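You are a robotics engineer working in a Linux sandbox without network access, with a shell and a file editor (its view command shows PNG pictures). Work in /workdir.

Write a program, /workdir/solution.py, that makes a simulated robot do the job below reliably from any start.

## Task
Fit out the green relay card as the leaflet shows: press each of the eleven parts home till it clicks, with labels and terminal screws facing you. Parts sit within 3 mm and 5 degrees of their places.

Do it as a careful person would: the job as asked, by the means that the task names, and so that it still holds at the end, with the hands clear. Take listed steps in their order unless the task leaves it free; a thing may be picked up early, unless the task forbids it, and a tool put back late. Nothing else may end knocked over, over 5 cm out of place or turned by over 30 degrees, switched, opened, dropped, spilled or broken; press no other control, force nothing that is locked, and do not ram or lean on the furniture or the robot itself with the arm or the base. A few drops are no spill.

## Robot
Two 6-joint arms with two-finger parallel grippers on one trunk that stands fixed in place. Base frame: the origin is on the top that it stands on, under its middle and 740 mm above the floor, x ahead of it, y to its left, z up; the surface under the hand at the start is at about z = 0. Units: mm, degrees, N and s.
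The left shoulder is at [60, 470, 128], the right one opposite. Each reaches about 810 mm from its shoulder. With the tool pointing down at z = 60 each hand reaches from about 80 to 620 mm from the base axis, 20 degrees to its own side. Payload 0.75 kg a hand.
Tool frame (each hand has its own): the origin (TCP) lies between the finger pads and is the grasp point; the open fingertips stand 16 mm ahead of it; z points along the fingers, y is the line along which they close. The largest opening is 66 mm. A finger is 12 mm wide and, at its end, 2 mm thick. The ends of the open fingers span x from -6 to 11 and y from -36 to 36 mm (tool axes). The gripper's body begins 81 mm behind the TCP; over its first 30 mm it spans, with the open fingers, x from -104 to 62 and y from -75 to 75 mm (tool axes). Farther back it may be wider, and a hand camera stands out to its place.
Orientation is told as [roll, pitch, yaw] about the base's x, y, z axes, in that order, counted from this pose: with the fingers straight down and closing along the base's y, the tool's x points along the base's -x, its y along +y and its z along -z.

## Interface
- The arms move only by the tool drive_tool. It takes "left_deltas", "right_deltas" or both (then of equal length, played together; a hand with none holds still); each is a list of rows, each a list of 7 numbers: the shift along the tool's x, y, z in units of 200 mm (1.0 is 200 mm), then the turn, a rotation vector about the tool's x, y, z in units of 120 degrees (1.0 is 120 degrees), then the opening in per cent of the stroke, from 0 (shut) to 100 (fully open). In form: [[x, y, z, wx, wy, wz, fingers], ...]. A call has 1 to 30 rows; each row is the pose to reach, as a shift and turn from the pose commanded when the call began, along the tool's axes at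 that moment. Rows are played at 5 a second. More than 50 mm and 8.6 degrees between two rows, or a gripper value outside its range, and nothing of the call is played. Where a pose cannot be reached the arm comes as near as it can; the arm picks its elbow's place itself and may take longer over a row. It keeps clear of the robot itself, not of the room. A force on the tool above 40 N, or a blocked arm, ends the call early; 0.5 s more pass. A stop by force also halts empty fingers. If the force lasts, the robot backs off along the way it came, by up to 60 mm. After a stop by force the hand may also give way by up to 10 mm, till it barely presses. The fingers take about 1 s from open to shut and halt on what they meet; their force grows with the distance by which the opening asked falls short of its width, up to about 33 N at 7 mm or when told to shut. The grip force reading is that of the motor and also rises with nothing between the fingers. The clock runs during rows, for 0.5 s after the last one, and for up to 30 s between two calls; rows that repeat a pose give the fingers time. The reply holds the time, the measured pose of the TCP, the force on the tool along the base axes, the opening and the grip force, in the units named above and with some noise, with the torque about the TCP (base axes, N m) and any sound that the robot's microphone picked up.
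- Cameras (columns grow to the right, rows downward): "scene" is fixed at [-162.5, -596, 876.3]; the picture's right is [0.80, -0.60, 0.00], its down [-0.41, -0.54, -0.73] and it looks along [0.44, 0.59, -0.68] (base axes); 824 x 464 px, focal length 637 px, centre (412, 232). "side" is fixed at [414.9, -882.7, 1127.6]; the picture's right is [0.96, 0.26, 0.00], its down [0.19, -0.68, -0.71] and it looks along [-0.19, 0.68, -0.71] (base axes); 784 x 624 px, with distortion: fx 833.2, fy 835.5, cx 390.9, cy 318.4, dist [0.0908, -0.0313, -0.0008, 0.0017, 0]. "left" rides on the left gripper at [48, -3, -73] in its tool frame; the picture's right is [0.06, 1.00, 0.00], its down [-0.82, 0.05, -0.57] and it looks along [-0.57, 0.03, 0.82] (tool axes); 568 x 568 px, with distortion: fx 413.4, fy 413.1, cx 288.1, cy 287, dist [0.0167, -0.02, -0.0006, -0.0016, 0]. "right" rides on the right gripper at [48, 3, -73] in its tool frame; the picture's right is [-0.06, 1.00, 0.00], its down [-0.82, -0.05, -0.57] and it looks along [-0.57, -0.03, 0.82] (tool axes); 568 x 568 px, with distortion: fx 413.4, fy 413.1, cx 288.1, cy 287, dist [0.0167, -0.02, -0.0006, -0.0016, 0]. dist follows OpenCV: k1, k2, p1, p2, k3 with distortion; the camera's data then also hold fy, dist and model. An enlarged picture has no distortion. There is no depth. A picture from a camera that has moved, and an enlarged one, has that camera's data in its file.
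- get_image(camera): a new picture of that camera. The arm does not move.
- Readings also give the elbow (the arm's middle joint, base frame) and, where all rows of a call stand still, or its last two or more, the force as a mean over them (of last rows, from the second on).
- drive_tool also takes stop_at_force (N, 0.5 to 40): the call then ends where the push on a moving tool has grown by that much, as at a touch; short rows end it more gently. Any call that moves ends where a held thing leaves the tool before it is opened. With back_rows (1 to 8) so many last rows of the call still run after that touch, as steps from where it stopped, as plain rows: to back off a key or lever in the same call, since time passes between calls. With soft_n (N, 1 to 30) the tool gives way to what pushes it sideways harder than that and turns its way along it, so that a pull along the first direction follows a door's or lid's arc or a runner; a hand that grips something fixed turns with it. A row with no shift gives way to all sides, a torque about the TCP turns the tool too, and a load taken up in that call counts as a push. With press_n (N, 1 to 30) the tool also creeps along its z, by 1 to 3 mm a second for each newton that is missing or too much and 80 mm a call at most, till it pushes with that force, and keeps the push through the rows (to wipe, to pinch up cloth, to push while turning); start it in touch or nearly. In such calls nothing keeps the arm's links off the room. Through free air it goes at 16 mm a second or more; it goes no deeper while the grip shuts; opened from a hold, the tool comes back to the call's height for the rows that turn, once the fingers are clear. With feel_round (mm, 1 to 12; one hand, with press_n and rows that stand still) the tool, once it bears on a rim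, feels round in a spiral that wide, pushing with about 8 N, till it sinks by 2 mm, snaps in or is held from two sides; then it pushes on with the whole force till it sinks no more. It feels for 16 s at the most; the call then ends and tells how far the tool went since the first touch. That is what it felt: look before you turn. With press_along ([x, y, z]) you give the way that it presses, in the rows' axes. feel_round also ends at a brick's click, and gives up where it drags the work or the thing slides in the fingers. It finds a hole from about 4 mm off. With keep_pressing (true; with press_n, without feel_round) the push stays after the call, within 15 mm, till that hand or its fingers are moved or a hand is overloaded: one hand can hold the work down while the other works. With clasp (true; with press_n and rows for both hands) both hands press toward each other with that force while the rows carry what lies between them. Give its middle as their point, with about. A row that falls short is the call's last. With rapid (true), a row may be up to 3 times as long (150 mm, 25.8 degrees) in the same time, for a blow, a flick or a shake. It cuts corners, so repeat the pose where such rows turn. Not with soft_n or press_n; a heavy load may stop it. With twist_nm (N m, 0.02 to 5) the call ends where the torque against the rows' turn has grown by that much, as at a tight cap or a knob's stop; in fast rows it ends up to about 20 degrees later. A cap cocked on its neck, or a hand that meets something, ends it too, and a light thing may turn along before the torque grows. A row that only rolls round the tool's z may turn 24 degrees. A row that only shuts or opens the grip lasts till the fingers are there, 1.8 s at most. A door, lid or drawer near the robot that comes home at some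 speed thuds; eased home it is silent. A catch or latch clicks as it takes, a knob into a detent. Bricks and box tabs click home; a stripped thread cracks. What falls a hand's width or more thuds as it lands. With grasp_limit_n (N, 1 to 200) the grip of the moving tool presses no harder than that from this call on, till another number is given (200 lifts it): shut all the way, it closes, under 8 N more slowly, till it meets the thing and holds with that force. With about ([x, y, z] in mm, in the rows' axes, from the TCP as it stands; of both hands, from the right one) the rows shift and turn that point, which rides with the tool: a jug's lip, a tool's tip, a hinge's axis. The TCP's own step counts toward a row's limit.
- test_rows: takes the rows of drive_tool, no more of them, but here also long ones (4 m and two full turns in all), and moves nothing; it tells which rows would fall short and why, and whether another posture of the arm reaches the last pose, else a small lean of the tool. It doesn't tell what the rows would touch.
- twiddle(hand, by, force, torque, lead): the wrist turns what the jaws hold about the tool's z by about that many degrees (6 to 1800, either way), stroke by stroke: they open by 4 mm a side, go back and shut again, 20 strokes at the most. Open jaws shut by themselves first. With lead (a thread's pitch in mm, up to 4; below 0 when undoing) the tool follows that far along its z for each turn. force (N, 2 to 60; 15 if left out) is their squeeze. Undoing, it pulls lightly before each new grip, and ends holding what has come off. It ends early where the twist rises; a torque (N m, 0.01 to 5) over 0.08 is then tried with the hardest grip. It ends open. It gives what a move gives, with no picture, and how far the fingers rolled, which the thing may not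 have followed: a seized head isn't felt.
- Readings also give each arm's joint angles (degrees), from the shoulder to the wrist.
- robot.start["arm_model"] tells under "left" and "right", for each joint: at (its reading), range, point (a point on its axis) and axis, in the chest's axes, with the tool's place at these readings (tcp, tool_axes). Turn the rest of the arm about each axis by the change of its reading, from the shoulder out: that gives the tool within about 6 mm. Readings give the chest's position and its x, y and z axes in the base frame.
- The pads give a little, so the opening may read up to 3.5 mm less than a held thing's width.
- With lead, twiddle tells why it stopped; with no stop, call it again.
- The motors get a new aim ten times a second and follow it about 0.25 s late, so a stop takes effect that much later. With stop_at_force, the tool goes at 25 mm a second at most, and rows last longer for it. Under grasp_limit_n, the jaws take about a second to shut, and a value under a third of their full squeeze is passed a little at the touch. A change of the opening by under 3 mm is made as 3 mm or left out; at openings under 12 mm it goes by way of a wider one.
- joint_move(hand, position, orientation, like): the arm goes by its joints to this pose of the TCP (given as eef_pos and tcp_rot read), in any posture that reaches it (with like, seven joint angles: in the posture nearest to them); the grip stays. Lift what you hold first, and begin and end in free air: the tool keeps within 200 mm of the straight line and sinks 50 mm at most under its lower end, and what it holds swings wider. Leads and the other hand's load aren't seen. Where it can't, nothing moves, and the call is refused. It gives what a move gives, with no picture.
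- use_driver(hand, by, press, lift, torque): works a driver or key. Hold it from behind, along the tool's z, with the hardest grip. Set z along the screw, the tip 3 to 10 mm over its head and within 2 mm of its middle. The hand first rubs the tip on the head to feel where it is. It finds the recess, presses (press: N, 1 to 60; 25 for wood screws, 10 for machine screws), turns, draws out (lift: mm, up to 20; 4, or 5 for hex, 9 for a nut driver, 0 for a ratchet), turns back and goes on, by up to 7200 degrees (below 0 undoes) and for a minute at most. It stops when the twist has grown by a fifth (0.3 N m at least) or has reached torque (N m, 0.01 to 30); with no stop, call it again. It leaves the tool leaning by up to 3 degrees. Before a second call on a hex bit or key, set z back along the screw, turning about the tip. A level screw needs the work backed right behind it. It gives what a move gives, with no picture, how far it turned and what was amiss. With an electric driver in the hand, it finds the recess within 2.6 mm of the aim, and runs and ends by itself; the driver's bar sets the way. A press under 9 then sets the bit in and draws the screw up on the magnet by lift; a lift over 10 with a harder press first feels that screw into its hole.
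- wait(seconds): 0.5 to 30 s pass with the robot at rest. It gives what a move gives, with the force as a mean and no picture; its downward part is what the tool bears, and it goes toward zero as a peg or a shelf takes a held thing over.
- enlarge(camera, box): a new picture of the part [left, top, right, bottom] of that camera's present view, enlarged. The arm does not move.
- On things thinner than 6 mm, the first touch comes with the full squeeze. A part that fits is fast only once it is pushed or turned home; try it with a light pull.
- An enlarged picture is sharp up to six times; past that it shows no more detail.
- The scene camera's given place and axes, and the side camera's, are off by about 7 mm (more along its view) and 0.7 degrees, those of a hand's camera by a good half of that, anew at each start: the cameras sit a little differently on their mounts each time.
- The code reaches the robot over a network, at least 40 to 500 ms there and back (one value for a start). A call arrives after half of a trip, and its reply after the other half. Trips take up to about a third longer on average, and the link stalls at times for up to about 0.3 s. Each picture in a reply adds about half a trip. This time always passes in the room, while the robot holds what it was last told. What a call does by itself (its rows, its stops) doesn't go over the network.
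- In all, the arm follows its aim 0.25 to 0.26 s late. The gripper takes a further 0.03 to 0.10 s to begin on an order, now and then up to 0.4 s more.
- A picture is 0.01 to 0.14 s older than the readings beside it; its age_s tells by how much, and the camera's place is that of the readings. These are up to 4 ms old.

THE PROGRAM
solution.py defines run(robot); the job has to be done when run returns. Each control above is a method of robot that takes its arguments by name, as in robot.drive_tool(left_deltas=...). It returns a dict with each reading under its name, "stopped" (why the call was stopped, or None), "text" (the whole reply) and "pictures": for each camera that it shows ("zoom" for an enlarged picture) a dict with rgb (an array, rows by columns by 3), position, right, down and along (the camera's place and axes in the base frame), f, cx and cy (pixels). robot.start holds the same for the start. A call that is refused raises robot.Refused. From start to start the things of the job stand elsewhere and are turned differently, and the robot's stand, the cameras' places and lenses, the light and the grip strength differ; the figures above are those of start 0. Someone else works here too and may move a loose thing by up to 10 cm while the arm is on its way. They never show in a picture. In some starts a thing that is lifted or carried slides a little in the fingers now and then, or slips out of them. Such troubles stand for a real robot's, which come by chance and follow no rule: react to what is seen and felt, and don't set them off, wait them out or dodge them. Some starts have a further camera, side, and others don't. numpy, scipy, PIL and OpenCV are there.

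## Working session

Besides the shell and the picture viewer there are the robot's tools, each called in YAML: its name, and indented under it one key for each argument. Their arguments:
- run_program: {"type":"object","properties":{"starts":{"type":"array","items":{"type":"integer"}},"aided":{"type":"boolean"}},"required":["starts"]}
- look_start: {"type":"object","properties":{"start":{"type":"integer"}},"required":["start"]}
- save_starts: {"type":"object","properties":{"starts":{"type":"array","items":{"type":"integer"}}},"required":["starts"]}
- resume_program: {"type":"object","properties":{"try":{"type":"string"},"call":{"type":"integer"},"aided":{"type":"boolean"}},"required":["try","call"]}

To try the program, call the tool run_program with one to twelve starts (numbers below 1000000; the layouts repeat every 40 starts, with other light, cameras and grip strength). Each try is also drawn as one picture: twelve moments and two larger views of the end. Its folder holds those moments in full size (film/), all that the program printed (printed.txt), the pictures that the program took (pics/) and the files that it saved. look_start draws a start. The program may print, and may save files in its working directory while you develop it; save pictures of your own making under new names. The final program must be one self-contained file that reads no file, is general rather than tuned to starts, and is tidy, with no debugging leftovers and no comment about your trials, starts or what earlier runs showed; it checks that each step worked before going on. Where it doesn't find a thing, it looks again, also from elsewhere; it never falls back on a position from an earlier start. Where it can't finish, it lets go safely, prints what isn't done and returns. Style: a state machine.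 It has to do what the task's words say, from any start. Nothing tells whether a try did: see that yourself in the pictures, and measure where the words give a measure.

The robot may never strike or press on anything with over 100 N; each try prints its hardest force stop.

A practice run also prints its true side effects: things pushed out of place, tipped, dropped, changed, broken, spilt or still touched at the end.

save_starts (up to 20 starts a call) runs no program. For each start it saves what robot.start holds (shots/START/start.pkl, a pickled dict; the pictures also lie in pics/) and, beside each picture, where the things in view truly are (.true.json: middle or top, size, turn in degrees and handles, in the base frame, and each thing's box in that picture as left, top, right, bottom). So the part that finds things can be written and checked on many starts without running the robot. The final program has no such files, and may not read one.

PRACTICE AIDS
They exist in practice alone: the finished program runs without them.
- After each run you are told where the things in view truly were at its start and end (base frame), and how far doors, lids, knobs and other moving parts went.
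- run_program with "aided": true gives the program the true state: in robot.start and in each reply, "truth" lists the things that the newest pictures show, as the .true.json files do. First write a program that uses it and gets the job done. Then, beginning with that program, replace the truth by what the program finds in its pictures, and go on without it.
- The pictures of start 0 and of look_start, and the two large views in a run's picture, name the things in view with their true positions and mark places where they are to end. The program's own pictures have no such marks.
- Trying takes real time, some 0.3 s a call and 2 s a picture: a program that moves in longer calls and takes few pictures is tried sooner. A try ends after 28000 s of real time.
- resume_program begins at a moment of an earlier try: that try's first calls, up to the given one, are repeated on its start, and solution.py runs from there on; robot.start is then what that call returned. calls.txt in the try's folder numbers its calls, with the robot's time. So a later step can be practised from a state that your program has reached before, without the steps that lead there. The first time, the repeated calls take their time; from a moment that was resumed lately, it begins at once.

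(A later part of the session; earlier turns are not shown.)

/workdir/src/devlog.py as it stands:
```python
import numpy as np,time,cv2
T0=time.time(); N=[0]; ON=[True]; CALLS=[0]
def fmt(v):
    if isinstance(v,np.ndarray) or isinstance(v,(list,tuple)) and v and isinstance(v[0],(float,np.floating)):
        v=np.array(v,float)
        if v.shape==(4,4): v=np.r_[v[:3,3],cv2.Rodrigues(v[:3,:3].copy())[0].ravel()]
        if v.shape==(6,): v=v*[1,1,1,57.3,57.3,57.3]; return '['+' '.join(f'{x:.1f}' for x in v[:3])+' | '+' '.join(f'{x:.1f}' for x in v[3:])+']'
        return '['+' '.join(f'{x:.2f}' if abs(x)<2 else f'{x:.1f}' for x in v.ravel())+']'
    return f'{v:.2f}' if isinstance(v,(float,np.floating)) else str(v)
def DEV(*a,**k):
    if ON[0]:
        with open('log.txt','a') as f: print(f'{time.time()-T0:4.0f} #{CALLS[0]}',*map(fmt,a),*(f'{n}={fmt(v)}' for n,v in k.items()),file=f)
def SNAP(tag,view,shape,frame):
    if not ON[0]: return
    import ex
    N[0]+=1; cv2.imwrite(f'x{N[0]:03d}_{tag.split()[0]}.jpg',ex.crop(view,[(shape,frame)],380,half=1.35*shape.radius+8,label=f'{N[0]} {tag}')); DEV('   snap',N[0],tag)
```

View /workdir/v/a.png

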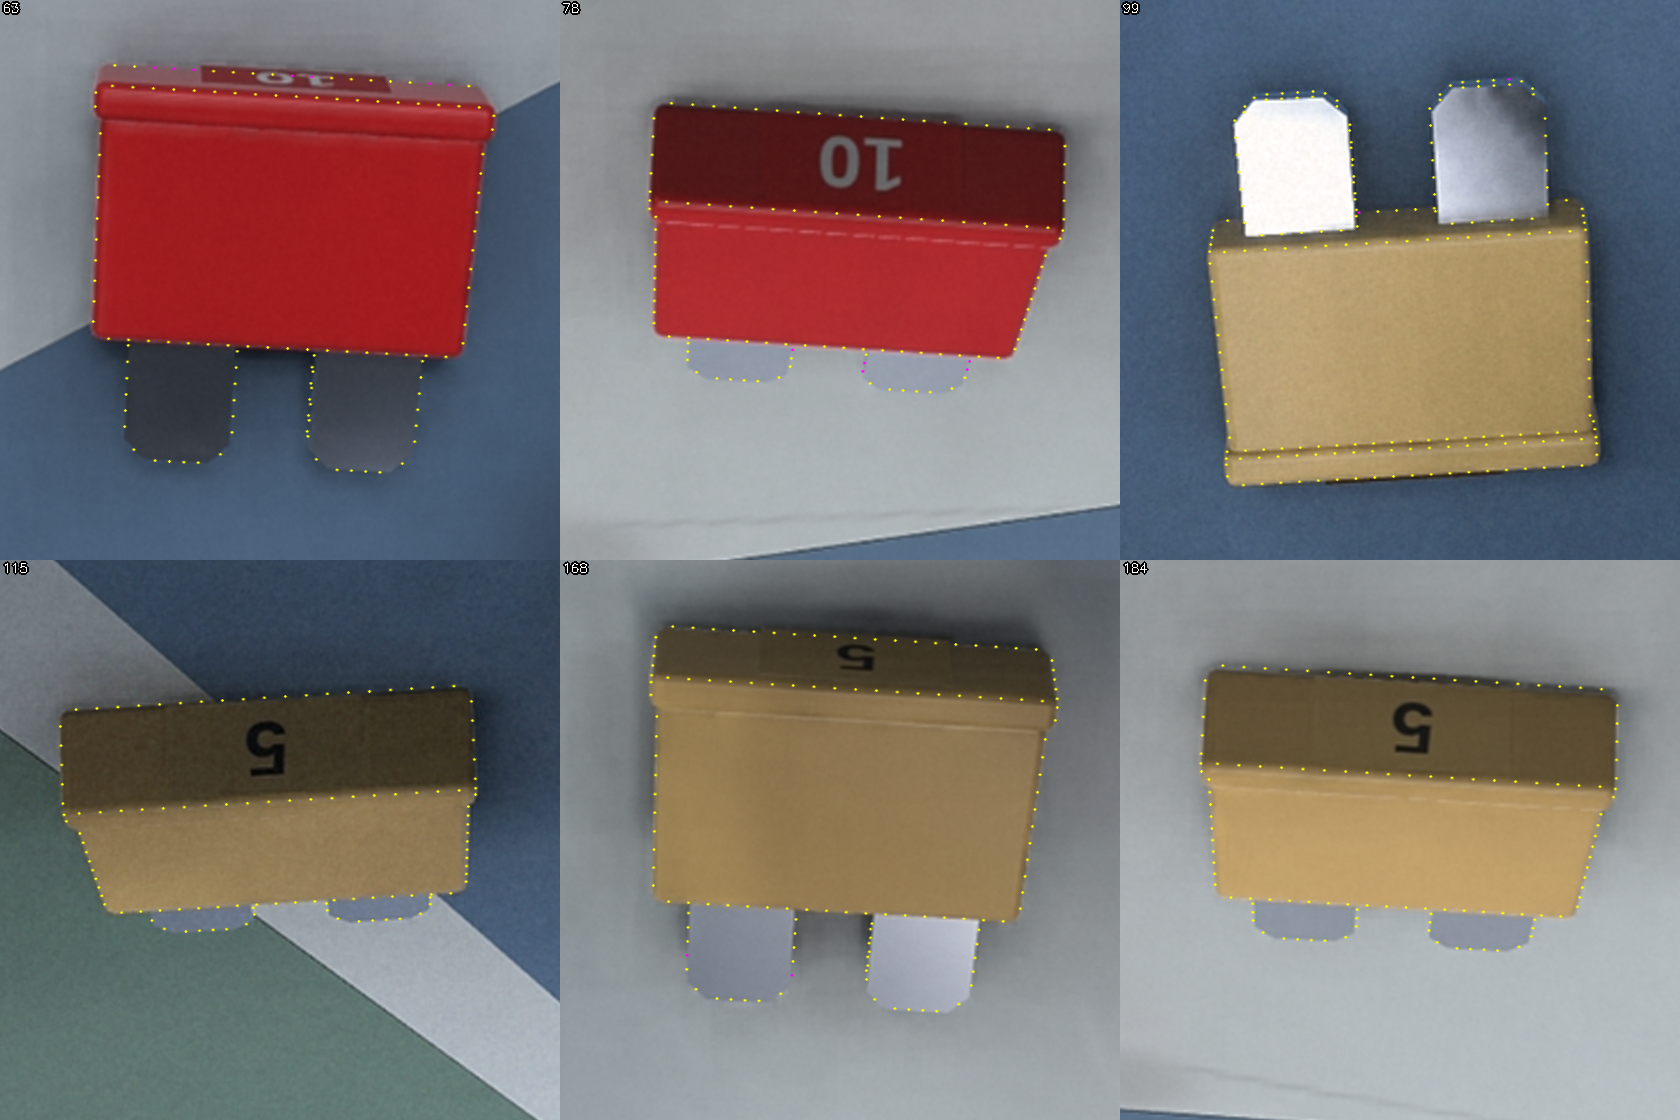

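```bash
cd /workdir && wc -l src/*.py dev/*.py && cat src/s00_head.py src/s10_shape.py src/s20_models.py
```

```text
    16 src/devlog.py
    83 src/s00_head.py
   188 src/s10_shape.py
   195 src/s20_models.py
    52 src/s25_hand.py
   339 src/s30_vision.py
    74 src/s40_kin.py
    49 src/s45_room.py
   180 src/s50_arm.py
    69 src/s55_calib.py
    83 src/s60_motion.py
    86 src/s65_find.py
   177 src/s66_detect.py
   153 src/s70_bench.py
   125 src/s72_seek.py
   201 src/s75_plan.py
   211 src/s80_handle.py
   144 src/s90_main.py
    21 dev/an1.py
    20 dev/an2.py
    18 dev/an3.py
     8 dev/an4.py
    15 dev/an5.py
    11 dev/an6.py
    10 dev/an7.py
    53 dev/ba.py
    41 dev/ba_card.py
    34 dev/ba_finger.py
    72 dev/ba_parts.py
    51 dev/base0.py
    27 dev/base1.py
   124 dev/ex.py
    54 dev/live.py
    19 dev/ov.py
    15 dev/pano.py
    12 dev/t_dbg.py
    23 dev/t_det.py
    15 dev/t_furn.py
    13 dev/t_mosaic.py
    16 dev/t_mount.py
    16 dev/t_odd.py
    18 dev/t_plan.py
     6 dev/t_sheet.py
    10 dev/t_show.py
    15 dev/tile.py
    28 dev/tri.py
     9 dev/xs.py
  3199 total
"""Fits out the relay card: finds each part, carries it to its socket and presses it home.

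Lengths are in mm, forces in N and angles in radians unless a name says otherwise.
A pose is a 4 x 4 matrix.  The card's frame has x to the robot's right, y away from it
and z up; a seated part has the same axes, with its origin under its middle.
"""
import itertools
from dataclasses import dataclass, field
from enum import Enum, auto

import cv2
import numpy as np
from scipy.spatial import ConvexHull
from scipy.spatial.transform import Rotation

from devlog import DEV, SNAP

cv2.setNumThreads(1)

DEG = np.pi / 180
EX, EY, EZ = np.eye(3)


# ---------------------------------------------------------------- geometry

def rot(vector):
    return cv2.Rodrigues(np.asarray(vector, float))[0]


def rotvec(matrix):
    return Rotation.from_matrix(matrix).as_rotvec()


def pose(axes=None, origin=(0, 0, 0)):
    result = np.eye(4)
    if axes is not None:
        result[:3, :3] = axes
    result[:3, 3] = origin
    return result


def shift(*vector):
    return pose(None, np.ravel(vector))


def turn(vector):
    return pose(rot(vector))


def inv(frame):
    return pose(frame[:3, :3].T, -frame[:3, :3].T @ frame[:3, 3])


def apply(frame, points):
    return np.asarray(points) @ frame[:3, :3].T + frame[:3, 3]


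def nudge(frame, step):
    """The frame shifted by step[:3] and turned about its own origin by step[3:]."""
    return pose(rot(step[3:]) @ frame[:3, :3], frame[:3, 3] + step[:3])


def difference(frame, start):
    """The step that nudges start onto frame."""
    return np.r_[frame[:3, 3] - start[:3, 3], rotvec(frame[:3, :3] @ start[:3, :3].T)]


def norm(vectors):
    return np.linalg.norm(vectors, axis=-1)


def unit(vectors):
    return vectors / np.maximum(norm(vectors), 1e-9)[..., None]


def dot(a, b):
    return np.einsum('...i,...i->...', a, b)


def apart(a, b):
    """Distance and angle between two poses."""
    step = difference(a, b)
    return norm(step[:3]), norm(step[3:])
from s00_head import *


# ---------------------------------------------------------------- shapes

PALETTE = {
    'board': (40, 115, 62), 'frame': (160, 165, 185), 'socket': (120, 126, 134),
    'black': (30, 31, 38), 'white': (200, 205, 220), 'steel': (115, 122, 138),
    'blue': (25, 60, 150), 'yellow': (190, 165, 35), 'orange': (200, 100, 30),
    'green': (48, 150, 70), 'grey': (125, 130, 145), 'red': (190, 32, 38),
    'beige': (205, 170, 100), 'copper': (125, 62, 32), 'lamp': (95, 165, 65),
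    'inner': (40, 72, 48), 'glass': (80, 90, 100),
}
COLOUR = {name: index for index, name in enumerate(PALETTE)}
UNKNOWN = len(PALETTE)


class Solid:
    """A convex body, made of polygons (rings) that are stacked on each other."""

    def __init__(self, rings, colour, rounding=0.0, drawn=True):
        self.rings, self.colour, self.rounding, self.drawn = np.array(rings, float), colour, rounding, drawn

    def moved(self, frame):
        return Solid(apply(frame, self.rings), self.colour, self.rounding, self.drawn)

    def faces(self):
        """Outward normals of the sides (level, corner), the bottom and the top."""
        rings, ahead = self.rings, np.roll(self.rings, -1, 1)
        middle = rings.mean((0, 1))
        sides = unit(np.cross(ahead[1:] - rings[:-1], rings[1:] - ahead[:-1]))
        sides *= np.sign(dot(sides, rings[:-1] - middle))[..., None]
        caps = unit(np.cross(rings, ahead).sum(1)[[0, -1]])
        caps *= np.sign(dot(caps, rings[[0, -1], 0] - middle))[..., None]
        return sides, caps[0], caps[1]

    def planes(self):
        sides, bottom, top = self.faces()
        normals = np.vstack([sides.reshape(-1, 3), bottom, top])
        return np.c_[normals, (self.rings.reshape(-1, 3) @ normals.T).max(0)]

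    def edges(self):
        """Rows of start, end and the normals of the two faces that meet there."""
        sides, bottom, top = self.faces()
        rings, count = self.rings, self.rings.shape[1]
        layers = np.concatenate([np.tile(bottom, (1, count, 1)), sides, np.tile(top, (1, count, 1))])
        around = np.stack([rings, np.roll(rings, -1, 1), layers[:-1], layers[1:]], 2)
        if norm(rings[-1, 0] - rings[0, 0]) < 0.1:
            return np.stack([rings[-1], np.roll(rings[-1], -1, 0), sides[0], layers[-1]], 1)
        upward = np.stack([rings[:-1], rings[1:], sides, np.roll(sides, 1, 1)], 2)
        return np.vstack([around.reshape(-1, 4, 3), upward.reshape(-1, 4, 3)])


def rectangle(x, y, width, depth, z):
    return [(x + a * width / 2, y + b * depth / 2, z) for a, b in ((-1, -1), (1, -1), (1, 1), (-1, 1))]


def box(x, y, width, depth, low, high, colour, rounding=0.0, bevels=(0, 0), drawn=True):
    """An upright box, with bevels round its bottom and its top."""
    under, over = bevels
    levels = [(low, under)] * bool(under) + [(low + under, 0), (high - over, 0)] + [(high, over)] * bool(over)
    return Solid([rectangle(x, y, width - 2 * cut, depth - 2 * cut, z) for z, cut in levels],
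                 colour, rounding, drawn)


def cylinder(x, y, radius, low, high, colour, corners=12):
    angles = np.arange(corners) * 2 * np.pi / corners
    return Solid([np.c_[x + radius * np.cos(angles), y + radius * np.sin(angles), np.full(corners, z)]
                  for z in (low, high)], colour)


def patch(outline, z, colour):
    """A flat mark on a level face."""
    return Solid([[(p[0], p[1], level) for p in outline] for level in (z, z + 0.03)], colour)


def loop(corners, width):
    """Thin bright lines round a polygon."""
    return [(a, b, width) for a, b in zip(corners, corners[1:] + corners[:1])]


class Shape:
    """Solids and thin bright lines, for casting rays and for sampling edges."""

    def __init__(self, solids, lines=()):
        self.solids, self.lines = list(solids), list(lines)
        planes = [solid.planes() for solid in self.solids]
        most = max(len(p) for p in planes)
        self.planes = np.array([p[np.arange(most) % len(p)] for p in planes])
        corners = [solid.rings.reshape(-1, 3) for solid in self.solids]
        self.corners = np.vstack(corners)
        self.low, self.high = self.corners.min(0), self.corners.max(0)
        self.middle, self.radius = (self.low + self.high) / 2, norm(self.high - self.low) / 2
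        self.middles = np.array([c.mean(0) for c in corners])
        self.radii = np.array([norm(c - c.mean(0)).max() for c in corners])
        self.colours = np.array([COLOUR[solid.colour] for solid in self.solids] + [UNKNOWN])
        self.opaque = self.colours[:-1] != COLOUR['glass']
        self._samples = {}

    def cast(self, eye, rays, grow=0.0, through_glass=True):
        """Distance, solid (-1 for none) and face normal where each ray first hits."""
        toward = self.middles - eye
        near = dot(toward, toward) - (rays @ toward.T) ** 2 < (self.radii + 2 * grow) ** 2
        ray, solid = np.nonzero(near & self.opaque if through_glass else near)
        normals = self.planes[solid, :, :3]
        slope = np.einsum('nfi,ni->nf', normals, rays[ray]) + 1e-12
        reach = (self.planes[:, :, 3] + grow - self.planes[:, :, :3] @ eye)[solid] / slope
        entries = np.where(slope < 0, reach, -np.inf)
        face, enter = entries.argmax(1), entries.max(1)
        hits = np.flatnonzero((enter < np.where(slope > 0, reach, np.inf).min(1)) & (enter > 0))
        hits = hits[np.argsort(-enter[hits])]
        distance, owner, normal = np.full(len(rays), np.inf), np.full(len(rays), -1), np.zeros((len(rays), 3))
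        distance[ray[hits]], owner[ray[hits]], normal[ray[hits]] = enter[hits], solid[hits], normals[hits, face[hits]]
        return distance, owner, normal

    def edge_table(self):
        """All edges: their geometry, and rows of solid, rounding, line width and flatness."""
        geometry, traits = [], []
        for index, solid in enumerate(self.solids):
            if solid.drawn:
                edges = solid.edges()
                geometry.append(edges)
                traits += [(index, solid.rounding, 0, len(edges) == solid.rings.shape[1])] * len(edges)
        for start, end, width in self.lines:
            geometry.append([[start, end, EZ, -EZ]])
            traits.append((-1, 0, width, False))
        return np.vstack(geometry), np.array(traits, float)

    def edge_samples(self, spacing):
        """Points spread along the edges: edge number, share of its length, geometry, traits."""
        spacing = 2 ** (round(2 * np.log2(spacing)) / 2)
        if spacing not in self._samples:
            geometry, traits = self.edge_table()
            lengths = norm(geometry[:, 1] - geometry[:, 0])
            counts = np.diff(np.r_[0, np.round(np.cumsum(lengths) / spacing)]).astype(int)
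            edge = np.repeat(np.arange(len(counts)), counts)
            share = np.concatenate([(np.arange(n) + 0.8) / (n + 0.6) for n in counts])
            self._samples[spacing] = edge, share, geometry[edge], traits[edge]
        return self._samples[spacing]

    def outline(self, eye, up, spacing):
        """The edge points that show from eye, with what lies on either side of them."""
        edge, share, geometry, traits = self.edge_samples(spacing)
        start, end, first, second = geometry.transpose(1, 0, 2)
        points = start + share[:, None] * (end - start)
        rays = unit(points - eye)
        is_line, is_flat = traits[:, 2] > 0, traits[:, 3] > 0
        first_shows, second_shows = (dot(first, rays) < 0) & ~is_flat, dot(second, rays) < 0
        along = unit(end - start)
        keep = np.flatnonzero((first_shows | second_shows | is_line) & (np.abs(dot(along, rays)) < 0.96))
        points, rays, along, is_line = points[keep], rays[keep], along[keep], is_line[keep]
        owner, rounding, width = traits[keep, :3].T
        crease = (first_shows & second_shows)[keep]
        corner = np.where(is_flat[:, None], first, first + second)[keep]
        outward = unit(np.cross(along, rays))
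        outward *= np.where(dot(outward, corner) < 0, -1, 1)[:, None]

        count, depth = len(points), norm(points - eye)
        distance, hit, normal = self.cast(eye, unit(np.vstack([points - 0.12 * outward, points + 0.12 * outward]) - eye))
        inside, outside = self.colours[hit[:count]], self.colours[hit[count:]]
        light = normal @ up
        free = np.minimum(distance[:count], distance[count:]) > depth - 1.0
        if is_line.any() and not self.opaque.all():
            free[is_line] &= self.cast(eye, rays[is_line], 0, False)[0] > depth[is_line] - 4.0
        differs = (inside != outside) | (norm(normal[:count] - normal[count:]) > 0.7)
        shown = free & (is_line | (hit[:count] == owner) & differs)
        points = points + rounding[:, None] * (np.where(crease[:, None], unit(corner), outward) - corner)
        return Outline(points, along, outward, inside, outside, light[:count], light[count:], width,
                       crease & ~is_line, edge[keep], share[keep]).only(shown)


@dataclass
class Outline:
    """Edge points of a shape as one camera sees them."""
    points: np.ndarray
    along: np.ndarray
    outward: np.ndarray
    inside: np.ndarray
    outside: np.ndarray
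    light_inside: np.ndarray
    light_outside: np.ndarray
    width: np.ndarray
    crease: np.ndarray
    edge: np.ndarray
    share: np.ndarray

    def only(self, chosen):
        return Outline(*(values[chosen] for values in vars(self).values()))
from s10_shape import *


# ---------------------------------------------------------------- the card and its parts

ONTO_FRONT = turn(EX * np.pi / 2)
BOARD_TOP = 16.0
SOCKETS_X = (-87, -29, 29, 87)
HEADERS = {'orange': (-85, 3), 'green': (-20, 4), 'grey': (65, 6)}


def card_shape():
    top = BOARD_TOP
    solids = [box(0, 0, 240, 170, 14.4, top, 'board'), box(0, 0, 250, 180, 0, 14.4, 'frame', 2.3),
              box(-62, -3, 46, 26, top, 28, 'black', bevels=(0, 1.4)),
              box(55, -13.5, 44, 10.1, top, 24.05, 'white'), box(55, 7.5, 30, 10.1, top, 24.05, 'white'),
              box(-5, -14.5, 22, 6.8, top, 18.7, 'black', 0.3)]
    lines = []
    for side in (-1, 1):
        solids += [box(136 * side, 0, 22, 24, 0, 4, 'frame', 1.0),
                   box(137 * side, 0, 9, 9, 4, 7, 'frame', drawn=False)]
    for x in SOCKETS_X:
        solids.append(box(x, 55, 40.05, 32.05, 18.5, 26.05, 'socket'))
        lines += loop(rectangle(x, 54.95, 44.4, 36.45, top + 0.08), 0.7)
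    for colour, (x, poles) in HEADERS.items():
        solids += [box(x, -61.5, 5 * poles + 5, 13.05, top, 27.05, colour),
                   box(x, -56.15, 5 * poles + 5, 2.35, 27.05, 33, colour)]
    solids += [box(9 * i - 29.1, -37.45, 1.55, 3.2, top, 16.9, 'beige') for i in range(14)]
    solids += [cylinder(x, y, 4.1, top, 25, 'blue') for x, y in ((-12, 12), (2, 12), (100, -30))]
    return Shape(solids, lines)


def plug_base():
    """The black base and the pins that the relays and the timer share."""
    return [box(0, 0, 36, 28, 5.9, 11.7, 'black', 0.6)] + [
        box(x, y, 2, 2, 0, 5.9, 'beige', drawn=False) for x in (-12.5, -5.5, 1.5, 13) for y in (-9, 9)]


def relay_shape():
    top, foot = rectangle(0, 0, 34.75, 26.75, 41.7), rectangle(0, 0, 34.75, 26.75, 11.7)
    return Shape(plug_base() + [
        box(0, 0, 35.5, 27.5, 11.7, 41.9, 'glass', drawn=False),
        patch(rectangle(-4, 0, 24.15, 20.2, 0), 42, 'white'),
        patch(rectangle(-11, -5.3, 5.25, 4, 0), 42.03, 'black'),
        patch(rectangle(-7.05, 4.45, 1.9, 9.3, 0), 42.03, 'black'),
        patch(rectangle(0, 8.4, 33.3, 5.2, 0), 14.05, 'white').moved(ONTO_FRONT),
        box(0, 0, 32, 24, 36, 37, 'inner', drawn=False), cylinder(12.6, 7, 2.1, 40, 41.45, 'lamp'),
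        cylinder(7.05, 0, 7.7, 16.45, 31, 'copper'), box(7, 0, 17, 17, 31, 32.5, 'grey', drawn=False),
        box(7, 0, 17, 17, 11.7, 16.45, 'grey', drawn=False),
    ], loop(top, 0.9) + [(a, b, 0.9) for a, b in zip(top, foot)])


def timer_shape():
    return Shape(plug_base() + [
        box(0, 0, 35.5, 27.45, 11.7, 46, 'yellow', 1.2), cylinder(6, 0, 10.1, 46, 46.05, 'white', 24),
        cylinder(6, 0, 6.55, 46, 47.4, 'black', 16),
        cylinder(-12.05, 6, 1.65, 46, 46.85, 'lamp'), cylinder(-12.05, -6, 1.65, 46, 46.85, 'red')])


def processor_shape():
    return Shape([
        box(0, 0, 52, 32, 8, 9.6, 'blue'), box(-10, 0, 24, 24, 9.6, 12.5, 'steel'),
        box(10, 0, 7.9, 7.9, 9.6, 10.5, 'black'), box(22.25, 0, 7.5, 8.75, 9.6, 12.8, 'steel', 0.8),
        box(0, -10.5, 38, 4, 0, 8, 'black', drawn=False), box(0, 10.5, 24, 4, 0, 8, 'black', drawn=False),
    ] + [box(-10, 3.79 * k, 24, 1.4, 12.5, 22, 'steel') for k in range(-3, 4)])


def terminal_shape(colour):
    poles = HEADERS[colour][1]
    places = 5 * (np.arange(poles) - (poles - 1) / 2)
    return Shape([box(0, 0, 5 * poles, 14.6, 8.35, 24.1, colour, 0.4),
                  box(0, 3.6, 5 * poles, 7.4, 0, 8.35, colour, bevels=(0.8, 0))]
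                 + [patch(rectangle(x, 1.17, 3.3, 5.5, 0), 24.1, 'black') for x in places]
                 + [cylinder(x, 17.2, 2.15, 7.3, 7.35, 'steel').moved(ONTO_FRONT) for x in places])


def fuse_shape(colour):
    blade = [(-2.75, 6.7), (-2.75, 1.05), (-1.7, 0), (1.7, 0), (2.75, 1.05), (2.75, 6.7)]
    return Shape([box(0, 0, 4.25, 18.45, 6.7, 17.6, colour, 0.4), box(0, 0, 5.2, 19, 17.6, 19.3, colour, 0.4)]
                 + [Solid([[(x, y + middle, z) for y, z in blade] for x in (-0.4, 0.4)], 'steel')
                    for middle in (-4.7, 4.7)])


def cover_shape():
    top, foot = rectangle(0, 0, 52, 32, 30.3), rectangle(0, 0, 52, 32, 0.5)
    return Shape([box(0, 0, 52.6, 32.6, 0, 30.6, 'glass', drawn=False)],
                 loop(top, 0.9) + loop(foot, 0.9) + [(a, b, 0.9) for a, b in zip(top, foot)])


CARD = card_shape()
HOLDER = Shape([box(0, 0, 48, 200, 0, 13, 'black')])
TRAY = Shape([box(0, 0, 104, 84, 0, 2.5, 'red', drawn=False)] + [box(x, 0, 3, 90, 1, 30, 'red') for x in (-53.5, 53.5)]
             + [box(0, y, 110, 3, 1, 30, 'red') for y in (-43.5, 43.5)])
LEAFLET_SLOPE = turn(-EY * 60 * DEG)
LEAFLET = Shape([box(153, 0, 306, 420, -70, 0, 'white')])
WALL = Shape([box(100, 0, 200, 2000, 0, 1500, 'white')])


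@dataclass(eq=False)
class Thing:
    shape: Shape
    frame: np.ndarray

    @property
    def middle(self):
        return apply(self.frame, self.shape.middle)


@dataclass(eq=False)
class Hold:
    """Two opposite faces of a box on a part, by which the fingers may take it."""
    axis: int
    middle: np.ndarray
    half: np.ndarray
    cost: float

    @property
    def width(self):
        return 2 * self.half[self.axis]


def holds(x, y, width, depth, low, high, /, **costs):
    return [Hold('xyz'.index(axis), np.array([x, y, (low + high) / 2]), np.array([width, depth, high - low]) / 2, cost)
            for axis, cost in costs.items()]


@dataclass(eq=False)
class Kind:
    """A kind of part and how it sits on the card."""
    name: str
    shape: Shape
    colour: str        # the colour by which it stands out, if any
    seats: list        # where its origin lies when it is home
    travel: float      # how far it goes from meeting its socket till it is home
    crown: tuple       # the point of its top that lies over its pins
    holds: list
    keyed: bool = True

    def __post_init__(self):
        self.hull = ConvexHull(self.shape.corners)
        self.twins = [np.eye(4)] if self.keyed else [np.eye(4), turn(EZ * np.pi)]

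    def rests(self):
        """The directions, in its own frame, that may point down when it lies on something level."""
        normals, heights = self.hull.equations[:, :3], -(self.hull.equations @ np.r_[self.shape.middle, 1])
        feet = self.shape.middle + normals * heights[:, None]
        steady = (feet @ normals.T + self.hull.equations[:, 3]).max(1) < 0.15
        steady &= self.shape.opaque.any() | (normals[:, 2] < 0.9)
        rests = [-EZ]
        for normal in normals[steady][np.argsort(heights[steady])]:
            if all(normal @ twin[:3, :3] @ rest < np.cos(14 * DEG) for rest in rests for twin in self.twins):
                rests.append(normal)
        return rests

    def gap(self, first, second):
        """Distance and angle between two of its poses."""
        middle = shift(self.shape.middle)
        return min((apart(first @ twin @ middle, second @ middle) for twin in self.twins), key=lambda pair: pair[1])


def fuse_kind(colour, x):
    return Kind(colour + ' fuse', fuse_shape(colour), colour, [(x, -3, 21.3)], 6.7, (0, 0, 19.3),
                holds(0, 0, 4.6, 18.6, 6.7, 17, x=0, y=0) + holds(0, 0, 4.6, 14, 0, 19.3, z=3), keyed=False)


def terminal_kind(colour):
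    x, poles = HEADERS[colour]
    return Kind(colour + ' terminal block', terminal_shape(colour), None if colour == 'grey' else colour,
                [(x, -65.1, 18.7)], 8.3, (0, 3.6, 24.1),
                holds(0, 0, 5 * poles, 14.6, 8.35, 24.1, x=0, y=0.2) + holds(0, 3.6, 5 * poles, 7, 0, 24.1, z=1))


KINDS = [  # in the leaflet's order
    Kind('processor module', processor_shape(), 'blue', [(55, -3, 16)], 8, (-2, 0, 22),
         holds(-10, 0, 24, 24.1, 9.6, 22, x=0.3, y=0) + holds(0, 0, 52, 32, 2, 16, y=3)),
    fuse_kind('red', -75),
    fuse_kind('beige', -49),
    Kind('fuse cover', cover_shape(), None, [(-62, -3, 16)], 12, (0, 0, 30.6),
         holds(0, 0, 52.6, 32.6, 5, 30.6, x=1, y=0), keyed=False),
    Kind('relay', relay_shape(), None, [(SOCKETS_X[k], 55, 20) for k in (0, 1, 3)], 6, (0, 0, 42),
         holds(0, 0, 35.5, 27.5, 12, 42, x=0.2, y=0)),
    Kind('timer module', timer_shape(), 'yellow', [(SOCKETS_X[2], 55, 20)], 6, (-7, 0, 46),
         holds(0, 0, 35.5, 27.5, 12, 46, x=0.2, y=0)),
    terminal_kind('grey'),
    terminal_kind('green'),
    terminal_kind('orange'),
]


@dataclass(eq=False)
class Part(Thing):
    """One of the eleven.  Its frame is None while it is not known where it is."""
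    kind: Kind = None
    seat: tuple = None
    home: bool = False
```

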